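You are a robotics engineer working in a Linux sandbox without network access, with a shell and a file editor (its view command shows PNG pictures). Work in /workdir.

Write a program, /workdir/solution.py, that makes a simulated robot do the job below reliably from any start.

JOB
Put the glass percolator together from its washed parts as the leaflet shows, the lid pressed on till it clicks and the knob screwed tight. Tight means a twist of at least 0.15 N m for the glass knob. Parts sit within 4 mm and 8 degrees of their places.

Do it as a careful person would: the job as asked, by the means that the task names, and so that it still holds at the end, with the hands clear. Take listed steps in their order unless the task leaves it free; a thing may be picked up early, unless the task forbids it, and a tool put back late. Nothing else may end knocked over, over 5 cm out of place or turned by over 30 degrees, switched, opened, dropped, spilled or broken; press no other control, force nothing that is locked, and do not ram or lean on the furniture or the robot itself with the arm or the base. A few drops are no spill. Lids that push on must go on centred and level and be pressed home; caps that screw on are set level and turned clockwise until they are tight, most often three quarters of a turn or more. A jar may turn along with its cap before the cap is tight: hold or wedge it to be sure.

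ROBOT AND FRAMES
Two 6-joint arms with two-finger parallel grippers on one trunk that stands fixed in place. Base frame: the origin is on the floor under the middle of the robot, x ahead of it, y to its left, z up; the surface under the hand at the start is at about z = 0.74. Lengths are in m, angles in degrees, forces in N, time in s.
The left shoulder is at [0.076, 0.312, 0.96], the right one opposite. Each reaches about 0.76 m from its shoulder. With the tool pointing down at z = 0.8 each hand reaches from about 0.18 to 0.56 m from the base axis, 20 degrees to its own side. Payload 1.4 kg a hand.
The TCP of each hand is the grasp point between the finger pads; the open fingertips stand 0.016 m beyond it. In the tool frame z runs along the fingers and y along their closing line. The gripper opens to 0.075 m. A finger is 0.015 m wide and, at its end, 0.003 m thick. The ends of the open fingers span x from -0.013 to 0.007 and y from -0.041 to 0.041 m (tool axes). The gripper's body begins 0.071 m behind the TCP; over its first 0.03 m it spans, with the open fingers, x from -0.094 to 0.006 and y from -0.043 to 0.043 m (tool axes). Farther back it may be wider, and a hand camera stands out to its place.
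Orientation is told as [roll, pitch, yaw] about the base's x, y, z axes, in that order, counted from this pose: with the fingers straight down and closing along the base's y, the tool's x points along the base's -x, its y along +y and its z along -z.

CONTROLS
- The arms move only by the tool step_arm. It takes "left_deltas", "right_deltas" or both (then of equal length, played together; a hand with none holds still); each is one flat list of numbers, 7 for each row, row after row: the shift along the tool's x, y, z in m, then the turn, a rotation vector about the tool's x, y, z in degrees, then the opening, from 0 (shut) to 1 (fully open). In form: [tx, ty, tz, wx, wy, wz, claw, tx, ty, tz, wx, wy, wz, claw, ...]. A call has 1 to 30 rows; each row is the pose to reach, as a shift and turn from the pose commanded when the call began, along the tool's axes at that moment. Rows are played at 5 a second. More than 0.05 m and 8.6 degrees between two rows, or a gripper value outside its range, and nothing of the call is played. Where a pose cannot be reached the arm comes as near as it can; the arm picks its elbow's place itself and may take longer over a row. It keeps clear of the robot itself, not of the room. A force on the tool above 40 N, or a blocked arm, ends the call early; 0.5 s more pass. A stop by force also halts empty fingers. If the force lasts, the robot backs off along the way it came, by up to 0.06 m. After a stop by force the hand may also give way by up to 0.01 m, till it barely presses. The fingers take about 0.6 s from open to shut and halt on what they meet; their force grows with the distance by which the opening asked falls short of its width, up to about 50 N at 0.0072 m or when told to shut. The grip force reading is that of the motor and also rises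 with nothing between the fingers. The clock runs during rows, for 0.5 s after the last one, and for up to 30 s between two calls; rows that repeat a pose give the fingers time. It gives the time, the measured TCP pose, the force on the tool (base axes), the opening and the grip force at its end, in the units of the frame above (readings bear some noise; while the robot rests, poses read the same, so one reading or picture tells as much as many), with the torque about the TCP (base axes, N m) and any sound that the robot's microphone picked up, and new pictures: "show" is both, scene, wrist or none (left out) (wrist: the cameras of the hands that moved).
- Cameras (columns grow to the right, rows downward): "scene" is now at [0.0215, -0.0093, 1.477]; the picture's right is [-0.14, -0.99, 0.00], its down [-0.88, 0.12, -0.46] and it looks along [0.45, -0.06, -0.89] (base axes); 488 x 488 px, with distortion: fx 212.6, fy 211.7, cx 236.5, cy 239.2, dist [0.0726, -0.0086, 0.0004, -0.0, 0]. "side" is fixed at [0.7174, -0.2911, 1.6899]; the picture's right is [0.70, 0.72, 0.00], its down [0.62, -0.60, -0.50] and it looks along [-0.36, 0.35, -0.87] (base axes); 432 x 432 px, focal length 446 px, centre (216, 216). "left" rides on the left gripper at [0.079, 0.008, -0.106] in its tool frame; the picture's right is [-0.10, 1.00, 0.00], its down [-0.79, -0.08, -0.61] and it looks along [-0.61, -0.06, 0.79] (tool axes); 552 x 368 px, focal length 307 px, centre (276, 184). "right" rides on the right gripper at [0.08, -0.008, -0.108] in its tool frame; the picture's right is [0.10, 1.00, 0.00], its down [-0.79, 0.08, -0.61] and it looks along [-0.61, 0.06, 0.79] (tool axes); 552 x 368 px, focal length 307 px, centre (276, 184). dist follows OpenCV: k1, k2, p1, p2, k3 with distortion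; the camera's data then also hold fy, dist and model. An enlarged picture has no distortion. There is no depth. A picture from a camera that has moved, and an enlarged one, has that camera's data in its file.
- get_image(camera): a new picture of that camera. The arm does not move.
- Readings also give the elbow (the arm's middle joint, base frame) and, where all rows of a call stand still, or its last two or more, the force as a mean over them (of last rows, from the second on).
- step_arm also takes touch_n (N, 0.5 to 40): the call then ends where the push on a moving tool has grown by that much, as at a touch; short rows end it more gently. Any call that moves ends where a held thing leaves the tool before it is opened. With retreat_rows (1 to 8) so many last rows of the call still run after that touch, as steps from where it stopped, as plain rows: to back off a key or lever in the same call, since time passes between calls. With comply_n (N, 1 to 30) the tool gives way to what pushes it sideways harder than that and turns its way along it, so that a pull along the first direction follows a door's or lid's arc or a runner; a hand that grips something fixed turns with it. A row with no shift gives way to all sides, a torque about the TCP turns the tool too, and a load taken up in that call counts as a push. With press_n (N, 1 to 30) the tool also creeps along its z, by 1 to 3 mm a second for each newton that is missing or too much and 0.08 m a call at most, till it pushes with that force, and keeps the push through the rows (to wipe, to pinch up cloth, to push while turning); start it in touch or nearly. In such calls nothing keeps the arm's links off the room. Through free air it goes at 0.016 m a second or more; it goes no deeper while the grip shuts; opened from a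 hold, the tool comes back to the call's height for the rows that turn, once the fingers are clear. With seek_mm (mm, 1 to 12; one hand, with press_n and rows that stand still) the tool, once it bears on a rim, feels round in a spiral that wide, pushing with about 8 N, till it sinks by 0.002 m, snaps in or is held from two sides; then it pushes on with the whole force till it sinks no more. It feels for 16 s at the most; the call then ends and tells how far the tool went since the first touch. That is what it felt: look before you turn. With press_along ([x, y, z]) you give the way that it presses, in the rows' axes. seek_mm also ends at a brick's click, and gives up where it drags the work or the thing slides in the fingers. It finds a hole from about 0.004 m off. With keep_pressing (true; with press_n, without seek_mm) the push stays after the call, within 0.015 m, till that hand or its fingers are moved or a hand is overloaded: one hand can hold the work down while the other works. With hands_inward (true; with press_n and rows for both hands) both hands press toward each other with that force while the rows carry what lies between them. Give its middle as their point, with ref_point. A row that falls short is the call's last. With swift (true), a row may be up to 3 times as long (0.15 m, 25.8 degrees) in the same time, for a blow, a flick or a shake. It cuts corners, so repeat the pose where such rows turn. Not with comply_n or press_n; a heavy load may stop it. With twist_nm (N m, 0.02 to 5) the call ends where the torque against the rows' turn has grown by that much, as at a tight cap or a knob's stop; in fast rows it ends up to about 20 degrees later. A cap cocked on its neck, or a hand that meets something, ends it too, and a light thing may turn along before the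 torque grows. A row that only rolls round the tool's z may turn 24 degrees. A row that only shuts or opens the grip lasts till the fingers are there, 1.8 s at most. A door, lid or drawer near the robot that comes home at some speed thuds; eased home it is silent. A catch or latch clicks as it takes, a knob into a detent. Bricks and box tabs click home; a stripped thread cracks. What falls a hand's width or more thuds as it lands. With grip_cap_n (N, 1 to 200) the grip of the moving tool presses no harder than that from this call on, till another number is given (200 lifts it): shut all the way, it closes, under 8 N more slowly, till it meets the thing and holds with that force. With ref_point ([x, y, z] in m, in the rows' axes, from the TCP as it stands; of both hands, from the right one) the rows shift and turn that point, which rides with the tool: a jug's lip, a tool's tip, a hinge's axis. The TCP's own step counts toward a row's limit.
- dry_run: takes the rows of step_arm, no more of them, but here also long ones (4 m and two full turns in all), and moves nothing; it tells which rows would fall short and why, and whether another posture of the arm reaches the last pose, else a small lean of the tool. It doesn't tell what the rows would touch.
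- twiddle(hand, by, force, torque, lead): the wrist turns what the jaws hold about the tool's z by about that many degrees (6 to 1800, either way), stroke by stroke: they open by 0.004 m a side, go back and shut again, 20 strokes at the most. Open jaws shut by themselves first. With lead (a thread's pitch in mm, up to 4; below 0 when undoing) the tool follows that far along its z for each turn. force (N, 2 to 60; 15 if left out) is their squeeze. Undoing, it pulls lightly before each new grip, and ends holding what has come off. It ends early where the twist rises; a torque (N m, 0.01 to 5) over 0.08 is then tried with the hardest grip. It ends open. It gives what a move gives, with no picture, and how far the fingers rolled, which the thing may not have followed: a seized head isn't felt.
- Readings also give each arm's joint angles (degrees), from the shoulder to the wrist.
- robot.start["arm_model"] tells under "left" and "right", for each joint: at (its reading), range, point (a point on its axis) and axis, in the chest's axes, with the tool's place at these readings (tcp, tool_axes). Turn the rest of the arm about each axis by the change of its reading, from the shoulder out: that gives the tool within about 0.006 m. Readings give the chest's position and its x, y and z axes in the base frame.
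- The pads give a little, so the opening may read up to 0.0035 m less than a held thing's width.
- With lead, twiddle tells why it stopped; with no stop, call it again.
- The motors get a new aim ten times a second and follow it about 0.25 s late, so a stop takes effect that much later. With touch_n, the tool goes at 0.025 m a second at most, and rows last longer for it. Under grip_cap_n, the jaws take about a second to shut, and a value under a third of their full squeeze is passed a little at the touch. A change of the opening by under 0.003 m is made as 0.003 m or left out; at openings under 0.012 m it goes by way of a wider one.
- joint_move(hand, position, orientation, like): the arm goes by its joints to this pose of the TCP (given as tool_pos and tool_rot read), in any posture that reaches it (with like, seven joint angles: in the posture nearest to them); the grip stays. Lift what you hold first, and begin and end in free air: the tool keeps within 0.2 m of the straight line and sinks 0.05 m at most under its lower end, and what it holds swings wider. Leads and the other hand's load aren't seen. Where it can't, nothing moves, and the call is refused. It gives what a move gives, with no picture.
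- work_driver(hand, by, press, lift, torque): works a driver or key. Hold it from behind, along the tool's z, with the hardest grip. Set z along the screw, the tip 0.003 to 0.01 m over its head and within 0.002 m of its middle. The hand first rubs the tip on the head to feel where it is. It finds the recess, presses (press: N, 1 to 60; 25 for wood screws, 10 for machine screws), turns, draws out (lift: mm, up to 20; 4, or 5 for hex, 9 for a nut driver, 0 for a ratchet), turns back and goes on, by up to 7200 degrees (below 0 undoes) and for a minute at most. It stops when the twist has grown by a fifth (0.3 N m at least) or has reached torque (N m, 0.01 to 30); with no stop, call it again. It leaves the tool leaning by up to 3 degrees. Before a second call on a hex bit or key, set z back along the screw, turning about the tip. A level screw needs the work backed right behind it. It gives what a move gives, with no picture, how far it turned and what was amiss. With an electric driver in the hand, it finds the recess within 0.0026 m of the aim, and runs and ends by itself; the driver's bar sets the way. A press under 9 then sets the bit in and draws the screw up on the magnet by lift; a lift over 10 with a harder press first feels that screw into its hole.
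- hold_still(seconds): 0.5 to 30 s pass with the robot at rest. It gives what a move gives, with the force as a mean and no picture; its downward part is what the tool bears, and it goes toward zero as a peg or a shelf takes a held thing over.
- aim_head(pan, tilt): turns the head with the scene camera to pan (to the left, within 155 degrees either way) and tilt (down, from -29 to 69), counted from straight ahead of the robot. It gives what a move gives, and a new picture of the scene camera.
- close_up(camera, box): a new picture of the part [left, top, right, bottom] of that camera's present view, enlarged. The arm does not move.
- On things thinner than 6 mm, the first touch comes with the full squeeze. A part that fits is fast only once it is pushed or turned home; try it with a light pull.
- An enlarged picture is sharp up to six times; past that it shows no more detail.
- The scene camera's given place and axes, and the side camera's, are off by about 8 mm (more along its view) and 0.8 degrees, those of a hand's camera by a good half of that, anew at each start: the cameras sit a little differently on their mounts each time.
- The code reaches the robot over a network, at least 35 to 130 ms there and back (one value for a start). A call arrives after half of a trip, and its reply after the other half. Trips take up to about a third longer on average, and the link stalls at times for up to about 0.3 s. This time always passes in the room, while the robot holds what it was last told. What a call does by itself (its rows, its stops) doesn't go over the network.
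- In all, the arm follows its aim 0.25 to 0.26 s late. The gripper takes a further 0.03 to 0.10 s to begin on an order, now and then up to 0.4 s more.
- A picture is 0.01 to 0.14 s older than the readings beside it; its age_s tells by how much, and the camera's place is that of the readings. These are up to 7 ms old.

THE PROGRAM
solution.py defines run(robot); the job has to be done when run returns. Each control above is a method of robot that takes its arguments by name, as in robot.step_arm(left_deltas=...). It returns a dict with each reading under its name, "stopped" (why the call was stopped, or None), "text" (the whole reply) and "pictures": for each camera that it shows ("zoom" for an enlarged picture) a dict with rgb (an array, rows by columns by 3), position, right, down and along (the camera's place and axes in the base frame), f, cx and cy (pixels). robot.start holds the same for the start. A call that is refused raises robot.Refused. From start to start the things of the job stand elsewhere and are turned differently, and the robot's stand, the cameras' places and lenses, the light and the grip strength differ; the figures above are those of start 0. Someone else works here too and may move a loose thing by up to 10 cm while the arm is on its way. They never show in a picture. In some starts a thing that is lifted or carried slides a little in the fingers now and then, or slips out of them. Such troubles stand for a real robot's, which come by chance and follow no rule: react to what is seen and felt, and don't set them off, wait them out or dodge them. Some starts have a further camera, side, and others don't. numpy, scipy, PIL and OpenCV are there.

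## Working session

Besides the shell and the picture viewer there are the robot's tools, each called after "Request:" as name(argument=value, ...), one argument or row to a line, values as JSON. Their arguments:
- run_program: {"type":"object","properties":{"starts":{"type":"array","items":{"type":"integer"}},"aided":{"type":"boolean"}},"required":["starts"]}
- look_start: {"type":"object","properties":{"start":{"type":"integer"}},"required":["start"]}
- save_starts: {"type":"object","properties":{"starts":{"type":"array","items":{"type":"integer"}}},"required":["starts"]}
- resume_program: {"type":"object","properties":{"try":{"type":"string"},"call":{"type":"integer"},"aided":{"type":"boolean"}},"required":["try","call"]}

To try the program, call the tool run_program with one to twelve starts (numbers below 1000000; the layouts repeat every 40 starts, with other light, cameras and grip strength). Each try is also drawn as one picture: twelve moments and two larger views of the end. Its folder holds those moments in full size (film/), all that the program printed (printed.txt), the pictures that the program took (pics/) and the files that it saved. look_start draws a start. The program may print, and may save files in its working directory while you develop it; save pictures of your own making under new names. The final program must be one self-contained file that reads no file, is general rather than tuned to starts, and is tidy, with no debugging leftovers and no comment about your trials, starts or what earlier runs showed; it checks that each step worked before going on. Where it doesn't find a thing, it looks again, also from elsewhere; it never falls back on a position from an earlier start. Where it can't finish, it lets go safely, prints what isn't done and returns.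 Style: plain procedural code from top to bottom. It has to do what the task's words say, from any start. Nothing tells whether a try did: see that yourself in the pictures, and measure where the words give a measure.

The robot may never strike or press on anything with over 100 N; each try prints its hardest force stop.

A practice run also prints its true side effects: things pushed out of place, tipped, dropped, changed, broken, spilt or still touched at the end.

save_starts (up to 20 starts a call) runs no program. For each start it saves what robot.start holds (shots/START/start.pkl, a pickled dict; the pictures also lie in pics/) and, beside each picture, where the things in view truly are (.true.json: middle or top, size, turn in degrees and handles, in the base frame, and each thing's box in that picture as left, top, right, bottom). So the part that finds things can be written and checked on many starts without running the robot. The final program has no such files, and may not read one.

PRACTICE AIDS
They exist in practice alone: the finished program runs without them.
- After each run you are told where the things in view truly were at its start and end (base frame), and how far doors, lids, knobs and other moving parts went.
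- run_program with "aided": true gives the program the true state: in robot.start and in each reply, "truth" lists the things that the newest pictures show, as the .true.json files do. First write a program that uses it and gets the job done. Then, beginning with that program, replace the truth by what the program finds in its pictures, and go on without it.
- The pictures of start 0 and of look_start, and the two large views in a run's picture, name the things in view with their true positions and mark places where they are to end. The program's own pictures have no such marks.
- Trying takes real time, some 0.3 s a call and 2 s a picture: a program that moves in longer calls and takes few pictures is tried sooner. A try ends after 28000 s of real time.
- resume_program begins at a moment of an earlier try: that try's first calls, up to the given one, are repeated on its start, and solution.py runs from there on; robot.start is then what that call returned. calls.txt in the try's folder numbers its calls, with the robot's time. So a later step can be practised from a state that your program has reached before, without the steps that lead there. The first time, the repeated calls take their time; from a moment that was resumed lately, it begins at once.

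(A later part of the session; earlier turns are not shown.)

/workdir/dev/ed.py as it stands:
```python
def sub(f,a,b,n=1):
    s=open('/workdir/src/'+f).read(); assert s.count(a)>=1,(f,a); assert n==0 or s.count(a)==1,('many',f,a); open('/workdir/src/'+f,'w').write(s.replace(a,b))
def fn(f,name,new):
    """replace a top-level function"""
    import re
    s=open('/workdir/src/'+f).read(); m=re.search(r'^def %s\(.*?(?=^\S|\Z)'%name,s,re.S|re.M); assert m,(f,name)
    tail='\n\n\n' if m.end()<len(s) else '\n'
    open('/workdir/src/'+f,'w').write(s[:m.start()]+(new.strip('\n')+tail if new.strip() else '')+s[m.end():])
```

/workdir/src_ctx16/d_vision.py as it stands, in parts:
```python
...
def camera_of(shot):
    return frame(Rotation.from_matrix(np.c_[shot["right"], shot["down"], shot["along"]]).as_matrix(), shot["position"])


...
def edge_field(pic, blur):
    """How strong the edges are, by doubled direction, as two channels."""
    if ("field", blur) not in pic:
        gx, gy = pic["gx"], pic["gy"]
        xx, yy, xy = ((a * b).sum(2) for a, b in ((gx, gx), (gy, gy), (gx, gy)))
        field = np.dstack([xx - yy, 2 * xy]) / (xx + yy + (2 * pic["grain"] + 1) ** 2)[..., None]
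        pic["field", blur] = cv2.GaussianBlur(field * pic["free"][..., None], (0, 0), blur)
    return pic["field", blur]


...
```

```bash
cd /workdir; cat src/f_survey.py src/e_eye.py
```

```text
# ---------------------------------------------------------------- finding the parts with the head camera

VIEW_LOW, VIEW_HIGH, VIEW_SCALE = np.array([0.10, -0.76]), np.array([0.92, 0.76]), 1300


def head_tile(robot, shot, corners):
    """An enlarged picture from the head camera that takes in these points."""
    x = project({"camera": camera_of(shot), "f": 1, "centre": 0}, corners)[0]
    k1, k2, _, _, k3 = shot.get("dist", np.zeros(5))
    r2 = (x ** 2).sum(1, keepdims=True)
    uv = x * shot["f"] * (1 + k1 * r2 + k2 * r2 ** 2 + k3 * r2 ** 3) + [shot["cx"], shot["cy"]]
    size = np.array(shot["rgb"].shape[1::-1])
    half = size * np.clip((np.ptp(uv, axis=0) / size).max() + 0.01, 0.17, 0.99) / 2
    middle = np.clip((uv.min(0) + uv.max(0)) / 2, half, size - half)
    return prepare(robot.close_up(camera="scene", box=np.r_[middle - half, middle + half].tolist())["pictures"]["zoom"])


def head_tiles(robot):
    """Enlarged pictures of the whole table."""
    shot = robot.aim_head(pan=0, tilt=60)["pictures"]["scene"]
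    xs, ys = (VIEW_LOW[0], 0.46, VIEW_HIGH[0]), np.linspace(VIEW_LOW[1], VIEW_HIGH[1], 5)
    return [head_tile(robot, shot, np.array([[x, y, TABLE] for x in xs[i:i + 2] for y in ys[j:j + 2]]))
            for i in range(2) for j in range(4)]


def from_above(tiles, table=None):
    """Join pictures that were taken from one place into one that looks straight down on the table.
    The table's extent is found in it unless that is given."""
    eye = tiles[0]["camera"][:3, 3]
    size = tuple(np.rint((VIEW_HIGH - VIEW_LOW) * VIEW_SCALE).astype(int)[::-1].tolist())
    cy, cx = (VIEW_HIGH - eye[:2]) * VIEW_SCALE + 0.5
    rays = np.c_[[0, -1 / VIEW_SCALE, 0], [-1 / VIEW_SCALE, 0, 0], np.r_[VIEW_HIGH, TABLE] - eye]
    rgb, best = np.zeros(size[::-1] + (3,), np.uint8), np.zeros(size[::-1], np.float32)
    for tile in tiles:
        warp = np.c_[tile["f"] * np.eye(3, 2), np.r_[tile["centre"], 1]] @ tile["camera"][:3, :3].T @ rays
        depth = cv2.distanceTransform(np.pad(tile["free"][1:-1, 1:-1], 1).astype(np.uint8), cv2.DIST_C, 3)
        inside = cv2.warpPerspective(depth, warp, size, flags=cv2.WARP_INVERSE_MAP)
        warped = cv2.warpPerspective(tile["rgb"], warp, size, flags=cv2.WARP_INVERSE_MAP | cv2.INTER_CUBIC)
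        rgb[inside > best] = warped[inside > best]
        best = np.maximum(best, inside)
    pic = prepare({"rgb": rgb, "position": eye, "right": [0, -1, 0], "down": [-1, 0, 0], "along": -UP,
                   "f": VIEW_SCALE * (eye[2] - TABLE), "cx": cx, "cy": cy})
    pic["free"] = cv2.erode((best > 0).astype(np.uint8), disc(0.003)) > 0
    slopes = np.hypot(pic["gx"][::3, ::3], pic["gy"][::3, ::3])[pic["free"][::3, ::3]]
    pic["grain"] = float(np.median(slopes.sum(1))) * 0.7
    see_table(pic)
    if table is not None:
        pic["table"] = table & pic["free"]
    return pic


def disc(radius):
    return cv2.getStructuringElement(cv2.MORPH_ELLIPSE, (2 * int(radius * VIEW_SCALE) + 1,) * 2)


def blobs(mask, least):
    """The connected patches of a mask that are larger than so many square metres, the largest first."""
    _, labels, stats, _ = cv2.connectedComponentsWithStats(mask.astype(np.uint8))
    return [labels == k for k in 1 + np.argsort(-stats[1:, 4]) if stats[k, 4] > least * VIEW_SCALE ** 2]


def pixels(mask):
    return np.argwhere(mask)[:, ::-1].astype(np.int32)


def value_at(image, pic, points):
    uv = np.clip(np.rint(project(pic, points)[0]).astype(int), 0, np.array(image.shape[1::-1]) - 1)
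    return image[uv[..., 1], uv[..., 0]]


def see_table(pic):
    """Mark in the picture what has the table's colour, how much warmer in colour the rest is, how full of edges it is,
    and the table's extent."""
    slope = np.hypot(pic["gx"][..., 0], pic["gy"][..., 0])
    pic["busy"] = np.minimum(slope / (0.04 * pic["lab"][..., 0] + 3 * pic["grain"]), 1)
    lab = cv2.GaussianBlur(pic["lab"], (0, 0), 1.0)
    hue = lab[..., 1:] / (lab[..., :1] + 8)
    middle = np.array([[x, y, TABLE] for x in np.linspace(0.2, 0.6, 20) for y in np.linspace(-0.45, 0.45, 20)])
    samples = value_at(hue, pic, middle)[value_at(pic["free"], pic, middle)]
    alike = (np.linalg.norm(samples[:, None] - samples, axis=2) < 0.04) * np.linalg.norm(samples, axis=1)
    own = np.median(samples[alike[alike.sum(1).argmax()] > 0], axis=0)
    pic["warm"] = hue[..., 0] - own[0]
    pic["bare"] = pic["free"] & (np.linalg.norm(hue - own, axis=2) < max(0.45 * np.linalg.norm(own), 0.04))
    bare = cv2.morphologyEx(pic["bare"].astype(np.uint8), cv2.MORPH_OPEN, disc(0.006))
    patches = blobs(bare, 0.004)
    hull = cv2.convexHull(pixels(patches[0])[::7]) if patches else np.zeros((3, 2), np.int32)
    pic["table"] = cv2.fillConvexPoly(np.zeros_like(bare), hull, 1) > 0


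def standing_things(pic):
    """Boxes for the leaflet and other large things at the back, from the line where each meets the table."""
    other = cv2.morphologyEx((pic["table"] & ~pic["bare"]).astype(np.uint8), cv2.MORPH_CLOSE, disc(0.004))
    boxes, eye = [], pic["camera"][:3, 3] * [1, 1, 0]
    border = cv2.erode(pic["table"].astype(np.uint8), disc(0.005), borderValue=0) == 0
    for blob in blobs(cv2.morphologyEx(other, cv2.MORPH_OPEN, disc(0.036)), 0.004):
        points = onto_plane(pic, pixels(blob)[::5], TABLE)
        island = blob.sum() < 0.011 * VIEW_SCALE ** 2 and not (blob & border).any()
        if island or np.hypot(*points[:, :2].T).max() < 0.78:
            continue
        bearing, distance = np.rint(2 * heading(points - eye)), np.hypot(*(points - eye)[:, :2].T)
        front = np.array([points[bearing == b][distance[bearing == b].argmin()] for b in np.unique(bearing)])
        backs = level(heading(front.mean(0)) + np.arange(-50, 50.1, 0.5))
        depth = backs @ front.T
        votes = (np.abs(depth[..., None] - depth[:, None]) < 0.003).sum(2)
        k, i = np.unravel_index(votes.argmax(), votes.shape)
        along = np.cross(UP, backs[k])
        span = front[np.abs(depth[k] - depth[k, i]) < 0.04] @ along
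        lean = turn(along * np.radians(18 if np.ptp(span) > 0.25 else 0))
        pose = frame(lean @ np.c_[backs[k], along, UP], backs[k] * depth[k, i] + UP * TABLE)
        boxes.append((pose, np.array([0, span.min() - 0.015, -0.02]), np.array([0.15, span.max() + 0.015, 0.29])))
        pic["table"] &= cv2.dilate(blob.astype(np.uint8), disc(0.008)) == 0
    return boxes


def find_board(pic):
    """The wooden board's pose, or None. A part of it may be hidden under the robot."""
    wood = cv2.morphologyEx(((pic["warm"] > 0.27) & pic["table"]).astype(np.uint8), cv2.MORPH_OPEN, disc(0.003))
    votes = (wood - 1.0 * pic["bare"])[::3, ::3].astype(np.float32)
    across = np.arange(-42, 43) * 3 / VIEW_SCALE
    offsets = np.dstack(np.broadcast_arrays(-across[:, None], -across, 0))
    best = 0.0015 * (VIEW_SCALE / 3) ** 2, None
    for yaw in np.arange(0, 180, 3.0):
        shape = (np.abs(offsets @ level(yaw)) < 0.087) & (np.abs(offsets @ level(yaw + 90)) < 0.033)
        match = cv2.filter2D(votes, -1, shape.astype(np.float32), borderType=cv2.BORDER_CONSTANT)
        _, score, _, uv = cv2.minMaxLoc(match)
        if score > best[0]:
            middle = onto_plane(pic, np.array(uv) * 3, TABLE + 0.011) - UP * 0.011
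            best = score, frame(turn(UP * np.radians(yaw)), middle)
    return best[1]


def rests_on(world, name, at):
    """The height of what a part at this point stands on: the table, the board, or the board's blocks for the ring."""
    if world["board"] is None or name == POT:
        return TABLE
    x, y, _ = np.abs(carry(np.linalg.inv(world["board"]), at))
    if name == RING and np.hypot(x - BLOCKS, y) < 0.014:
        return TABLE + 0.020
    return TABLE + 0.012 * (x < 0.085 and y < 0.032)


def candidates(world, pic, name):
    """Places in the picture where the upright part's edges fit, each with its score.
    A closed pot is found by its lid."""
    closed = name == POT and LID in world["stack"]
    m, lift, found = MODELS[LID if closed else name], UP * (PLACE[LID][2] if closed else 0.015 * (name == RING)), []
    step = 0.07 if SIZE[name][1] > 0.1 else 0.13
    for x in np.arange(VIEW_LOW[0] + step / 2, VIEW_HIGH[0] - 0.06, step):
        for y in np.arange(VIEW_LOW[1] + step / 2, VIEW_HIGH[1], step):
            middle = np.array([x, y, TABLE])
            if value_at(pic["table"], pic, middle + step / 2 * level(np.arange(0, 360, 45))).any():
                scale = project(pic, middle + lift + UP * m["at"][:, 2].mean())[1] / pic["f"]
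                for score, shift in slide(m, upright(middle + lift), pic, int(step / 2 / scale) + 3, 1.3):
                    found.append((score, middle + pic["camera"][:3, :2] @ shift * scale))
    out = []
    for _, at in sorted(found, key=lambda x: -x[0]):
        inside = value_at(pic["table"], pic, np.array([at, at - level(0) * (SIZE[name][0] + 0.015)])).any()
        if len(out) < 8 and inside and all(np.linalg.norm(at - other) > 0.004 for _, other in out):
            pose, score, _ = fit(m, upright(at + lift), [pic], (0.01, 0.01, 0.008, 0.7, 0.7, 0.01), spans=(4, 3, 2, 2))
            middle = m["at"][:, 2].mean() * UP
            uv, height = project(pic, carry(pose, middle))[0], middle[2] + lift[2] * closed
            ground = rests_on(world, name, onto_plane(pic, uv, TABLE + 0.01 + height))
            out.append((score, onto_plane(pic, uv, ground + height) - UP * height))
    return out


HANDLE = np.array([[52, 111], [62, 112], [72, 108], [79, 98], [82, 85], [82, 70], [81, 55]]) / 1000
SPOUT = np.array([[-48, 105], [-56, 118], [-64, 132]]) / 1000


def with_handle(pic, at):
    """The pot's pose, with x toward its black handle."""
    yaws = np.arange(0, 360, 3.0)
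    points = at + level(yaws)[:, None] * HANDLE[:, :1] + UP * HANDLE[:, 1:]
    light = value_at(cv2.blur(pic["lab"][..., 0], (7, 7)), pic, points).mean(1)
    return frame(turn(UP * np.radians(yaws[light.argmin()])), at)


def covered(pic, name, pose):
    """How much the part covers each pixel of the picture: fully, or a little where it is the pot's glass."""
    mask = np.zeros(pic["free"].shape, np.float32)
    edge = np.rint(outline(MODELS[name], pose, pic)[1]).astype(np.int32)
    height = MODELS[name]["at"][:, 2]
    if name == POT:
        base = project(pic, pose[:3, 3] + 0.046 * level(np.arange(0, 360, 20)))[0].astype(np.int32)
        cv2.fillConvexPoly(mask, cv2.convexHull(np.vstack([edge, base])), 0.25)
        lines = [project(pic, carry(pose, np.insert(path, 1, 0, axis=1)))[0].astype(np.int32)
                 for path in (HANDLE, SPOUT)]
        cv2.polylines(mask, lines, False, 1, 40)
        cv2.polylines(mask, [cv2.convexHull(edge[height > 0.13])], True, 1, 10)
        return mask
    for piece in (edge[height < 0.02], edge[height > 0.015]) if name == STEM else (edge,):
        cv2.fillConvexPoly(mask, cv2.convexHull(piece), 1)
    return cv2.dilate(mask, disc(0.0016))


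def spring_pixels(pic, taken):
    """The spring is too fine to be found by its edges from afar: it is a small, steel-grey spot full of edges."""
    left = (taken < 1) & pic["table"]
    steel = ~pic["bare"] & (pic["warm"] > 0) & (pic["warm"] < 0.32)
    small, large = disc(0.0055), disc(0.0165)
    kernel = np.pad(small / small.sum(), (len(large) - len(small)) // 2) - 0.6 * large / large.sum()
    cues = [np.maximum(cv2.filter2D((left * cue).astype(np.float32), -1, kernel), 0) for cue in (steel, pic["busy"])]
    score = np.sqrt(cues[0] * cues[1]) * (1 - taken) * cv2.erode(pic["table"].astype(np.uint8), disc(0.008))
    v, u = np.nonzero((score >= cv2.dilate(score, disc(0.012))) & (score > 0.4))
    return np.c_[u, v][np.argsort(-score[v, u])]


def ring_pixels(pic, taken):
    """The ring is the only red thing on the table."""
    red = (pic["lab"][..., 2] > 0.2 * pic["lab"][..., 0] + 2) & ~pic["bare"] & pic["table"] & (taken == 0)
    red = cv2.morphologyEx(red.astype(np.uint8), cv2.MORPH_CLOSE, disc(0.005))
    patches = [pixels(blob) for blob in blobs(red, 0.0001)]
    return [(uv.min(0) + uv.max(0)) / 2 for uv in patches if np.ptp(uv, axis=0).max() < 0.055 * VIEW_SCALE]


def island_pixels(world, pic, taken, name):
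    """Patches on the table that nothing known accounts for and that are about as large as the part. Solid ones come
    first; but of a fallen part that mirrors the table, only the outline shows."""
    wood = np.zeros(taken.shape, np.uint8)
    if world["board"] is not None:
        corners = carry(world["board"], box_corners(BOARD) * [1.05, 1.15, 1])
        cv2.fillConvexPoly(wood, cv2.convexHull(project(pic, corners)[0].astype(np.int32)), 1)
    odd = ((pic["busy"] > 0.9) | ~pic["bare"] & (wood == 0)) & (cv2.dilate(taken, disc(0.003)) == 0)
    odd = cv2.morphologyEx(odd.astype(np.uint8), cv2.MORPH_CLOSE, disc(0.002))
    area, found = np.pi * SIZE[name][0] ** 2, []
    for blob in blobs(cv2.morphologyEx(odd, cv2.MORPH_OPEN, disc(0.004)), 0.3 * area):
        if pic["table"][blob].mean() > 0.95 and blob.sum() < 4 * area * VIEW_SCALE ** 2:
            depth = cv2.distanceTransform(blob.astype(np.uint8), cv2.DIST_L2, 3)
            found.append((abs(np.log(blob.sum() / area / VIEW_SCALE ** 2)), pixels(depth > 0.7 * depth.max()).mean(0)))
    inland = cv2.erode(pic["table"].astype(np.uint8), disc(0.012)) > 0
    for blob in blobs(odd & (wood == 0) & pic["table"], 0.15 * area) if name == world["handled"] else ():
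        hull = cv2.convexHull(pixels(blob))
        size = cv2.contourArea(hull) / area / VIEW_SCALE ** 2
        if 0.5 < size < 4 and inland[blob].mean() > 0.7:
            found.append((2 + abs(np.log(size)), cv2.minEnclosingCircle(hull)[0]))
    return [uv for _, uv in sorted(found, key=lambda x: x[0])]


def fallen_stem(pic, spots):
    """The stem's pose, if it is found lying near one of these points."""
    tilt = TIPPED[STEM][0][0]
    for at in spots:
        poses = [resting(STEM, at - 0.04 * level(yaw), yaw, tilt) for yaw in np.arange(0, 360, 4.0)]
        pose, score, _ = locate(MODELS[STEM], poses, pic, 0.06, 0, 12, tilt=3)
        if score > SEEN[STEM] and least_found(MODELS[STEM], pose, pic) > score / 2:
            at = onto_plane(pic, project(pic, carry(pose, heart(STEM)))[0], carry(poses[0], heart(STEM))[2])
            return resting(STEM, np.r_[at[:2], TABLE], heading(pose[:3, 2]), tilt)
    return None


def guess_pose(world, pic, taken, name):
    """The likeliest pose for a part whose edges have not been made out upright, or None."""
    if name == SPRING:
        uv = spring_pixels(pic, taken)
    elif name == RING:
        uv = ring_pixels(pic, taken)
    else:
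        uv = island_pixels(world, pic, taken, name)
    spots = onto_plane(pic, np.reshape(uv, (-1, 2)), TABLE + (0.012 if name == RING else min(SIZE[name][1] / 2, 0.018)))
    spots = [np.r_[at[:2], rests_on(world, name, at)] for at in spots if at[0] < 0.76]
    fallen = fallen_stem(pic, spots[:4]) if name == STEM else None
    return next((upright(at) for at in spots if misses(world, name, at) == 0), None) if fallen is None else fallen


def misses(world, name, at):
    """How often a hand has looked for the part there in vain."""
    return sum(part == name and np.hypot(*(at - spot)[:2]) < 0.02 for part, spot in world["not at"])


# The share of its edges that the head camera has to find for the part to count as seen.
SEEN = {POT: 0.35, STEM: 0.36, COLLAR: 0.52, BASKET: 0.5, FILTER: 0.55, PLATE: 0.5, LID: 0.37, RING: 0.5, KNOB: 0.3}


def find_parts(world, pic, names):
    """Give each of these parts the best place in the picture that no surer part has taken.
    Also gives how much of each pixel is accounted for by them."""
    places = [(score / SEEN[name], name, upright(at)) for name in names if name != SPRING
              for score, at in candidates(world, pic, name) if misses(world, name, at) < 2]
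    found, taken = {}, np.zeros(pic["free"].shape, np.float32)
    for sureness, name, pose in sorted(places, key=lambda x: -x[0] - 10 * (x[1] == POT and x[0] > 1.3)):
        if sureness < 1 or name in found:
            continue
        pose = with_handle(pic, pose[:3, 3]) if name == POT else pose
        own = covered(pic, name, pose)
        apart = all(np.hypot(*(pose - there)[:2, 3]) > max(SIZE[name][0], SIZE[other][0])
                    for other, there in found.items())
        if apart and taken[own > 0].mean() < 0.7:
            found[name], taken = pose, np.maximum(taken, own)
            for part, there in world["stack"].items() if name == POT else ():
                taken = np.maximum(taken, covered(pic, part, pose @ there))
    return found, taken


def loose_parts(world):
    """The pot, and the parts that are neither in it nor in a hand."""
    held = [arm["held"] for arm in world["arms"].values()]
    return [name for name in SIZE if name not in world["stack"] and name not in held]


def map_table(world, pic):
    """Note where everything is. A part whose edges are not made out is thought to be where it was last seen,
    if that place is hidden, or else at the likeliest odd spot."""
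    around = 0.02 * level(np.arange(0, 360, 30))
    hidden = {name: pose for name, pose in world["parts"].items()
              if name not in world["rough"] and value_at(pic["bare"], pic, pose[:3, 3] + around).mean() < 0.4}
    world["boxes"] = standing_things(pic)
    world["board"] = find_board(pic)
    world["parts"], taken = find_parts(world, pic, loose_parts(world))
    world["table"], world["rough"] = pic["table"], set()
    for name in sorted(set(loose_parts(world)) - set(world["parts"]), key=list(SIZE).index):
        pose = hidden[name] if name in hidden else guess_pose(world, pic, taken, name)
        if pose is not None:
            world["parts"][name] = pose
            world["rough"].add(name)
            taken = np.maximum(taken, covered(pic, name, pose))
    grid = np.array([[x, y, TABLE] for x in np.arange(0.25, 0.6, 0.03) for y in np.arange(-0.48, 0.5, 0.03)])
    world["spots"] = grid[value_at(cv2.erode(pic["table"].astype(np.uint8), disc(0.05)), pic, grid) > 0]


def survey(world):
    """Fold the arms away and find everything on the table."""
    for arm in world["arms"].values():
        park(world, arm)
    map_table(world, from_above(head_tiles(world["robot"])))


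# ---------------------------------------------------------------- seeing with the hands

def snap(arm, points, margin):
    """An enlarged picture from the hand's camera that takes in these points and so much round them."""
    lens, size, tool = arm["lens"], arm["lens"]["size"], tool_pose(arm)
    uv, depth = project(dict(lens, camera=tool @ arm["mount"]), points)
    pad = margin * lens["f"] / max(depth.min(), 0.05)
    low, high = np.clip(uv.min(0) - pad, 0, size), np.clip(uv.max(0) + pad, 0, size)
    half = size * np.clip(((high - low) / size).max(), 0.17, 0.99) / 2
    middle = np.clip((low + high) / 2, half, size - half)
    reply = arm["robot"].close_up(camera=arm["hand"], box=np.r_[middle - half, middle + half].tolist())
    return hand_picture(reply["pictures"]["zoom"], arm)


def finger_model(gap):
    edges = []
    for corners in both_fingers(FINGER_OUTLINE, gap):
        for a, b in zip(corners, corners[1:]):
            points = np.linspace(a, b, int(np.linalg.norm(b - a) ** 0.7) + 3)[1:-1]
            edges.append(np.c_[points, np.tile(np.r_[unit(b - a), 0, 0], (len(points), 1))])
    return model([0, 0, 0, 0], *edges)


def find_mount(arm):
    """Find where the camera truly sits on the hand from the outlines of the fingers. Gives how well they fit."""
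    mounts = []
    for gap in (0.025, 0.06):
        set_gap(arm, gap)
        fingers, tool = finger_model(arm["opening"]), tool_pose(arm)
        pic = snap(arm, carry(tool, fingers["at"]), 0.01)
        pic["hulls"], pic["free"][:] = (), True
        pose = locate(fingers, [tool], pic, 0.012, 0.01, 8, tilt=0.4)[0]
        pose, score, _ = fit(fingers, pose, [pic], (0.004, 0.004, 0.004, 0.3, 0.3, 0.3), tool, (3, 2, 2))
        mounts.append((score, np.linalg.inv(pose) @ pic["camera"]))
    score, mount = max(mounts, key=lambda x: x[0])
    if score > 0.4:
        arm["mount"] = mount
    return score


def error_effect(arm, q, at):
    """How each of the arm's errors shifts a point that rides with the tool (mm) and tilts it (degrees)."""
    _, axes, points = forward(arm, q)
    effect = jacobian(np.vstack([axes, np.eye(3)[:2]]), np.vstack([points, arm["base"], arm["base"]]), at)
    return np.c_[np.vstack([1000 * effect[:3], np.degrees(effect[3:5])]), np.eye(5, 3)]


def believe(arm, error, doubt):
    rot = turn(np.radians(np.r_[error[6:8], 0]))
    arm["error"], arm["doubt"] = error, doubt
    arm["drift"] = frame(rot, arm["base"] - rot @ arm["base"] + error[8:] / 1000)


def correct(arm, effect, miss, noise):
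    """One step of a Kalman filter on the arm's errors. A miss that is far too large is left out."""
    spread = effect @ arm["doubt"] @ effect.T + noise
    use = np.abs(miss) < 3.5 * np.sqrt(np.diag(spread))
    use[:2] = use[:2].all()
    gain = arm["doubt"] @ effect[use].T @ np.linalg.inv(spread[use][:, use])
    believe(arm, arm["error"] + gain @ miss[use], arm["doubt"] - gain @ effect[use] @ arm["doubt"])


def ready_arm(arm):
    """What is known before the arm has seen anything: it sags, and its hand is turned more than it is shifted."""
    shot = arm["robot"].start["pictures"][arm["hand"]]
    arm["lens"] = {"f": shot["f"], "centre": np.array([shot["cx"], shot["cy"]]),
                   "size": np.array(shot["rgb"].shape[1::-1], float)}
    arm["mount"] = np.linalg.inv(tool_pose(arm)) @ camera_of(shot)
    arm["error"][7] = -1.0
    arm["doubt"] = np.diag(np.square([0.7, 0.3, 0.3, 2.0, 1.3, 2.0, 0.25, 0.5, 25, 25, 15]))
    at = np.r_[arm["base"][:2] * 0.7 + [0.36, 0], 0.8]
    effect = error_effect(arm, inverse(arm, frame(attitude(0, -20), at))[0], at)[:3]
    correct(arm, effect, [0, 0, -3.7] - effect @ arm["error"], np.diag(np.square([16, 16, 4])))
    arm["at first"] = arm["error"], arm["doubt"]


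def distrust(arm):
    """A thing is not where the hand looked. It may have been moved, or so may one that the arm has learnt from."""
    error, doubt = arm["at first"]
    believe(arm, (arm["error"] + error) / 2, doubt)


def unsure(arm, at):
    """How far aside from a known point of the table the hand may truly be."""
    effect = error_effect(arm, joints(arm), at)[:2]
    return 0.012 + 2.3 * np.sqrt(np.linalg.eigvalsh(effect @ arm["doubt"] @ effect.T).max()) / 1000


def learn(arm, seen, cov, known, within=3):
    """Correct the arm's errors by a thing that is known to stand upright there, within so many mm.
    Gives its pose as seen after that."""
    in_tool = np.linalg.inv(tool_pose(arm)) @ seen
    miss = np.r_[1000 * (known - seen[:3, 3]), np.degrees(np.cross(seen[:3, 2], UP)[:2])]
    scale = np.r_[1000, 1000, 1000, np.degrees([1, 1])]
    noise = 4 * cov[:5, :5] * np.outer(scale, scale) + np.diag(np.square([within, within, 0.8, 0.35, 0.35]))
    arm["doubt"] = arm["doubt"] + np.diag(np.square([0, 0, 0, 0.08, 0.08, 0.08, 0, 0, 0.4, 0.4, 0.2]))
    correct(arm, error_effect(arm, joints(arm), seen[:3, 3]), miss, noise)
    return tool_pose(arm) @ in_tool
```

```bash
cd /workdir; sed -n 1,62p src/d_vision.py; cat dev/sv.py | head -60
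```

```text
# ---------------------------------------------------------------- edge models in pictures

def prepare(shot, camera=None):
    """A picture with its gradients. The camera's frame is the picture's own unless one is given."""
    rgb = shot["rgb"].astype(np.float32)
    red, green, blue = np.moveaxis(rgb, 2, 0)
    lab = cv2.GaussianBlur(np.dstack([rgb.mean(2), (red - blue) * 0.6, (red + blue - 2 * green) * 0.35]), (0, 0), 0.8)
    gx, gy = cv2.Sobel(lab, -1, 1, 0, scale=0.125), cv2.Sobel(lab, -1, 0, 1, scale=0.125)
    return {"rgb": shot["rgb"], "lab": lab, "gx": gx, "gy": gy, "free": np.ones(lab.shape[:2], bool),
            "grain": float(np.median(np.sqrt((gx[::3, ::3] ** 2 + gy[::3, ::3] ** 2).sum(2)))),
            "camera": camera_of(shot) if camera is None else camera,
            "f": shot["f"], "centre": np.array([shot["cx"], shot["cy"]]) - 0.5}


def camera_of(shot):
    return frame(Rotation.from_matrix(np.c_[shot["right"], shot["down"], shot["along"]]).as_matrix(), shot["position"])


def project(pic, points):
    x = (points - pic["camera"][:3, 3]) @ pic["camera"][:3, :3]
    return pic["centre"] + pic["f"] * x[..., :2] / np.maximum(x[..., 2:], 1e-3), x[..., 2]


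def ray(pic, uv):
    x = (np.asarray(uv, float) - pic["centre"]) / pic["f"]
    return np.concatenate([x, np.ones_like(x[..., :1])], -1) @ pic["camera"][:3, :3].T


def onto_plane(pic, uv, z):
    eye, way = pic["camera"][:3, 3], ray(pic, uv)
    return eye + way * (z - eye[2]) / np.minimum(way[..., 2:], -1e-3)


def edge_offsets(pic, uv, normal, span):
    """For each point the offset along its normal to the best edge nearby, and that edge's strength (0 to 1)."""
    s = np.arange(-np.ceil(span) - 1, np.ceil(span) + 1.01, 0.5 if span < 8 else 1.0)
    tangent = np.c_[-normal[:, 1], normal[:, 0]]
    across, sideways = 0, 0
    for shift in (-1.5, 0, 1.5):
        xy = ((uv + shift * tangent)[:, None] + s[:, None] * normal[:, None]).astype(np.float32)
        gx, gy = (cv2.remap(pic[k], xy, None, cv2.INTER_LINEAR) for k in ("gx", "gy"))
        across = across + (gx * normal[:, :1, None] + gy * normal[:, 1:, None]) / 3
        sideways = sideways + (gx * tangent[:, :1, None] + gy * tangent[:, 1:, None]) / 3
    g = np.linalg.norm(across, axis=2)
    clean = np.maximum(g ** 2 - 6 * (sideways ** 2).sum(2), 0)
    strength = (clean / (g ** 2 + (1.5 * pic["grain"] + 0.8) ** 2))[:, 1:-1]
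    peak = (g[:, 1:-1] >= g[:, :-2]) & (g[:, 1:-1] > g[:, 2:])
    merit = peak * strength * g[:, 1:-1] ** 0.3 * np.exp(-(s[1:-1] / span) ** 2 * 1.5)
    k, i = merit.argmax(1), np.arange(len(uv))
    a, b, c = g[i, k], g[i, k + 1], g[i, k + 2]
    fine = np.clip(0.5 * (a - c) / np.minimum(a - 2 * b + c, -1e-6), -0.5, 0.5)
    return s[k + 1] + fine * (s[1] - s[0]), np.where(merit[i, k] > 0, strength[i, k], 0)


NEAR, FAR, UNDER = 1, -1, 2


def circle(r, z, half=0, bulge=0.0):
    """A round edge, its near or far half, or one that shows only from under the part. With a bulge it is the outline
    of a rounded edge of that radius round this circle: the outer outline, or below zero the inner one."""
    a = np.linspace(0, 2 * np.pi, 8 * int(4.5 + r / 5), endpoint=False)
from lib import *
use('a_head.py','b_arm.py','c_plan.py','d_vision.py','e_eye.py','f_survey.py','g_pick.py','h_place.py')
def logs():
    out={}
    for f in sorted(glob.glob('/workdir/runs/01[23]_*/log.pkl')): out[int(f.split('start')[1].split('/')[0])]=f
    for f in sorted(glob.glob('/workdir/runs/*/tiles.pkl')): out[int(f.split('start')[1].split('/')[0])]=f
    return out
def get(s):
    f=logs()[s]; d=pickle.load(open(f,'rb'))
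    tiles=d[0] if 'tiles' in f else [r['pic'] for r in d[0] if r['tag']=='head tile']
    return tiles,d[1]
def tpose(TR,n):
    t=TR[n]; c=np.array(t['centre']); c[2]=t['foot_top_z'][0]
    if n==POT: c-=0.0118*level(t['yaw'])
    return frame(turn(UP*np.radians(t['yaw'])),c)
def world_of(s):
    c='/workdir/tmp/w%d.pkl'%s
    if os.path.exists(c): return pickle.load(open(c,'rb'))
    tiles,TR=get(s); tiles=[t if "camera" in t else prepare(t) for t in tiles]; w={'arms':{},'stack':{},'not at':[],'margin':0.016,'pot top':0.15}; map_table(w,from_above(tiles)); pickle.dump((w,TR),open(c,'wb')); return w,TR
```

```bash
cd /workdir/dev; cat > e.py <<'E'
from ed import *
fn('d_vision.py','prepare','''
def view_of(shot, camera=None):
    """A picture with its camera. That camera's frame is the picture's own unless one is given."""
    return {"rgb": shot["rgb"], "free": np.ones(shot["rgb"].shape[:2], bool), "f": shot["f"],
            "camera": camera_of(shot) if camera is None else camera, "centre": np.array([shot["cx"], shot["cy"]]) - 0.5}


def prepare(shot, camera=None):
    """A picture with its gradients in brightness and in two contrasts of colour."""
    lab = cv2.transform(shot["rgb"].astype(np.float32), np.array([[1 / 3] * 3, [0.6, 0, -0.6], [0.35, -0.7, 0.35]]))
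    cv2.GaussianBlur(lab, (0, 0), 0.8, dst=lab)
    gx, gy = cv2.Sobel(lab, -1, 1, 0, scale=0.125), cv2.Sobel(lab, -1, 0, 1, scale=0.125)
    grain = float(np.median(np.sqrt((gx[::3, ::3] ** 2 + gy[::3, ::3] ** 2).sum(2))))
    return dict(view_of(shot, camera), lab=lab, gx=gx, gy=gy, grain=grain)
''')
sub('f_survey.py','return prepare(robot.close_up(camera="scene"','return view_of(robot.close_up(camera="scene"')
sub('f_survey.py','''    slope = np.hypot(pic["gx"][..., 0], pic["gy"][..., 0])
    pic["busy"] = np.minimum(slope / (0.04 * pic["lab"][..., 0] + 3 * pic["grain"]), 1)
    lab = cv2.GaussianBlur(pic["lab"], (0, 0), 1.0)
    hue = lab[..., 1:] / (lab[..., :1] + 8)
''','''    light = pic["lab"][..., 0]
    pic["busy"] = np.minimum(np.hypot(pic["gx"][..., 0], pic["gy"][..., 0]) / (0.04 * light + 3 * pic["grain"]), 1)
    hue = cv2.GaussianBlur(pic["lab"][..., 1:], (0, 0), 1.0)
    hue /= cv2.GaussianBlur(light, (0, 0), 1.0)[..., None] + 8
''')
sub('f_survey.py','''    pic["warm"] = hue[..., 0] - own[0]
    pic["bare"] = pic["free"] & (np.linalg.norm(hue - own, axis=2) < max(0.45 * np.linalg.norm(own), 0.04))
''','''    pic["warm"] = hue[..., 0] - own[0]
    pic["bare"] = pic["free"] & (np.hypot(pic["warm"], hue[..., 1] - own[1]) < max(0.45 * np.linalg.norm(own), 0.04))
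''')
sub('d_vision.py','''        xx, yy, xy = ((a * b).sum(2) for a, b in ((gx, gx), (gy, gy), (gx, gy)))
        field = np.dstack([xx - yy, 2 * xy]) / (xx + yy + (2 * pic["grain"] + 1) ** 2)[..., None]
        pic["field", blur] = cv2.GaussianBlur(field * pic["free"][..., None], (0, 0), blur)
''','''        xx, yy = np.einsum("ijk,ijk->ij", gx, gx), np.einsum("ijk,ijk->ij", gy, gy)
        field = np.dstack([xx - yy, 2 * np.einsum("ijk,ijk->ij", gx, gy)])
        field *= (pic["free"] / (xx + yy + (2 * pic["grain"] + 1) ** 2))[..., None]
        pic["field", blur] = cv2.GaussianBlur(field, (0, 0), blur, dst=field)
''')
E
python3 e.py; cd ..; python3 dev/final.py; cd dev; sed -i "s/return G\['prepare'\](/return G['view_of'](/" t20.py; python3 t20.py
```

```text
unused top ['run']
2616 lines; over 130: 0 over 120: 0
import 88 89
   prepare 201 201
   see_table 230 294
above 230 294 (488, 488, 3)
map 265 294 7.323699235916138
{'pot': [315.0, -43.7, 740.0], 'lid': [284.8, -274.2, 740.0], 'knob': [631.5, -186.6, 740.0], 'stem': [401.0, 148.9, 740.0], 'ring': [236.6, 269.9, 760.0], 'basket': [469.3, -26.1, 740.0], 'filter': [435.6, -137.9, 740.0], 'plate': [446.5, 323.1, 740.0], 'spring': [382.5, 327.5, 740.0]}
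```

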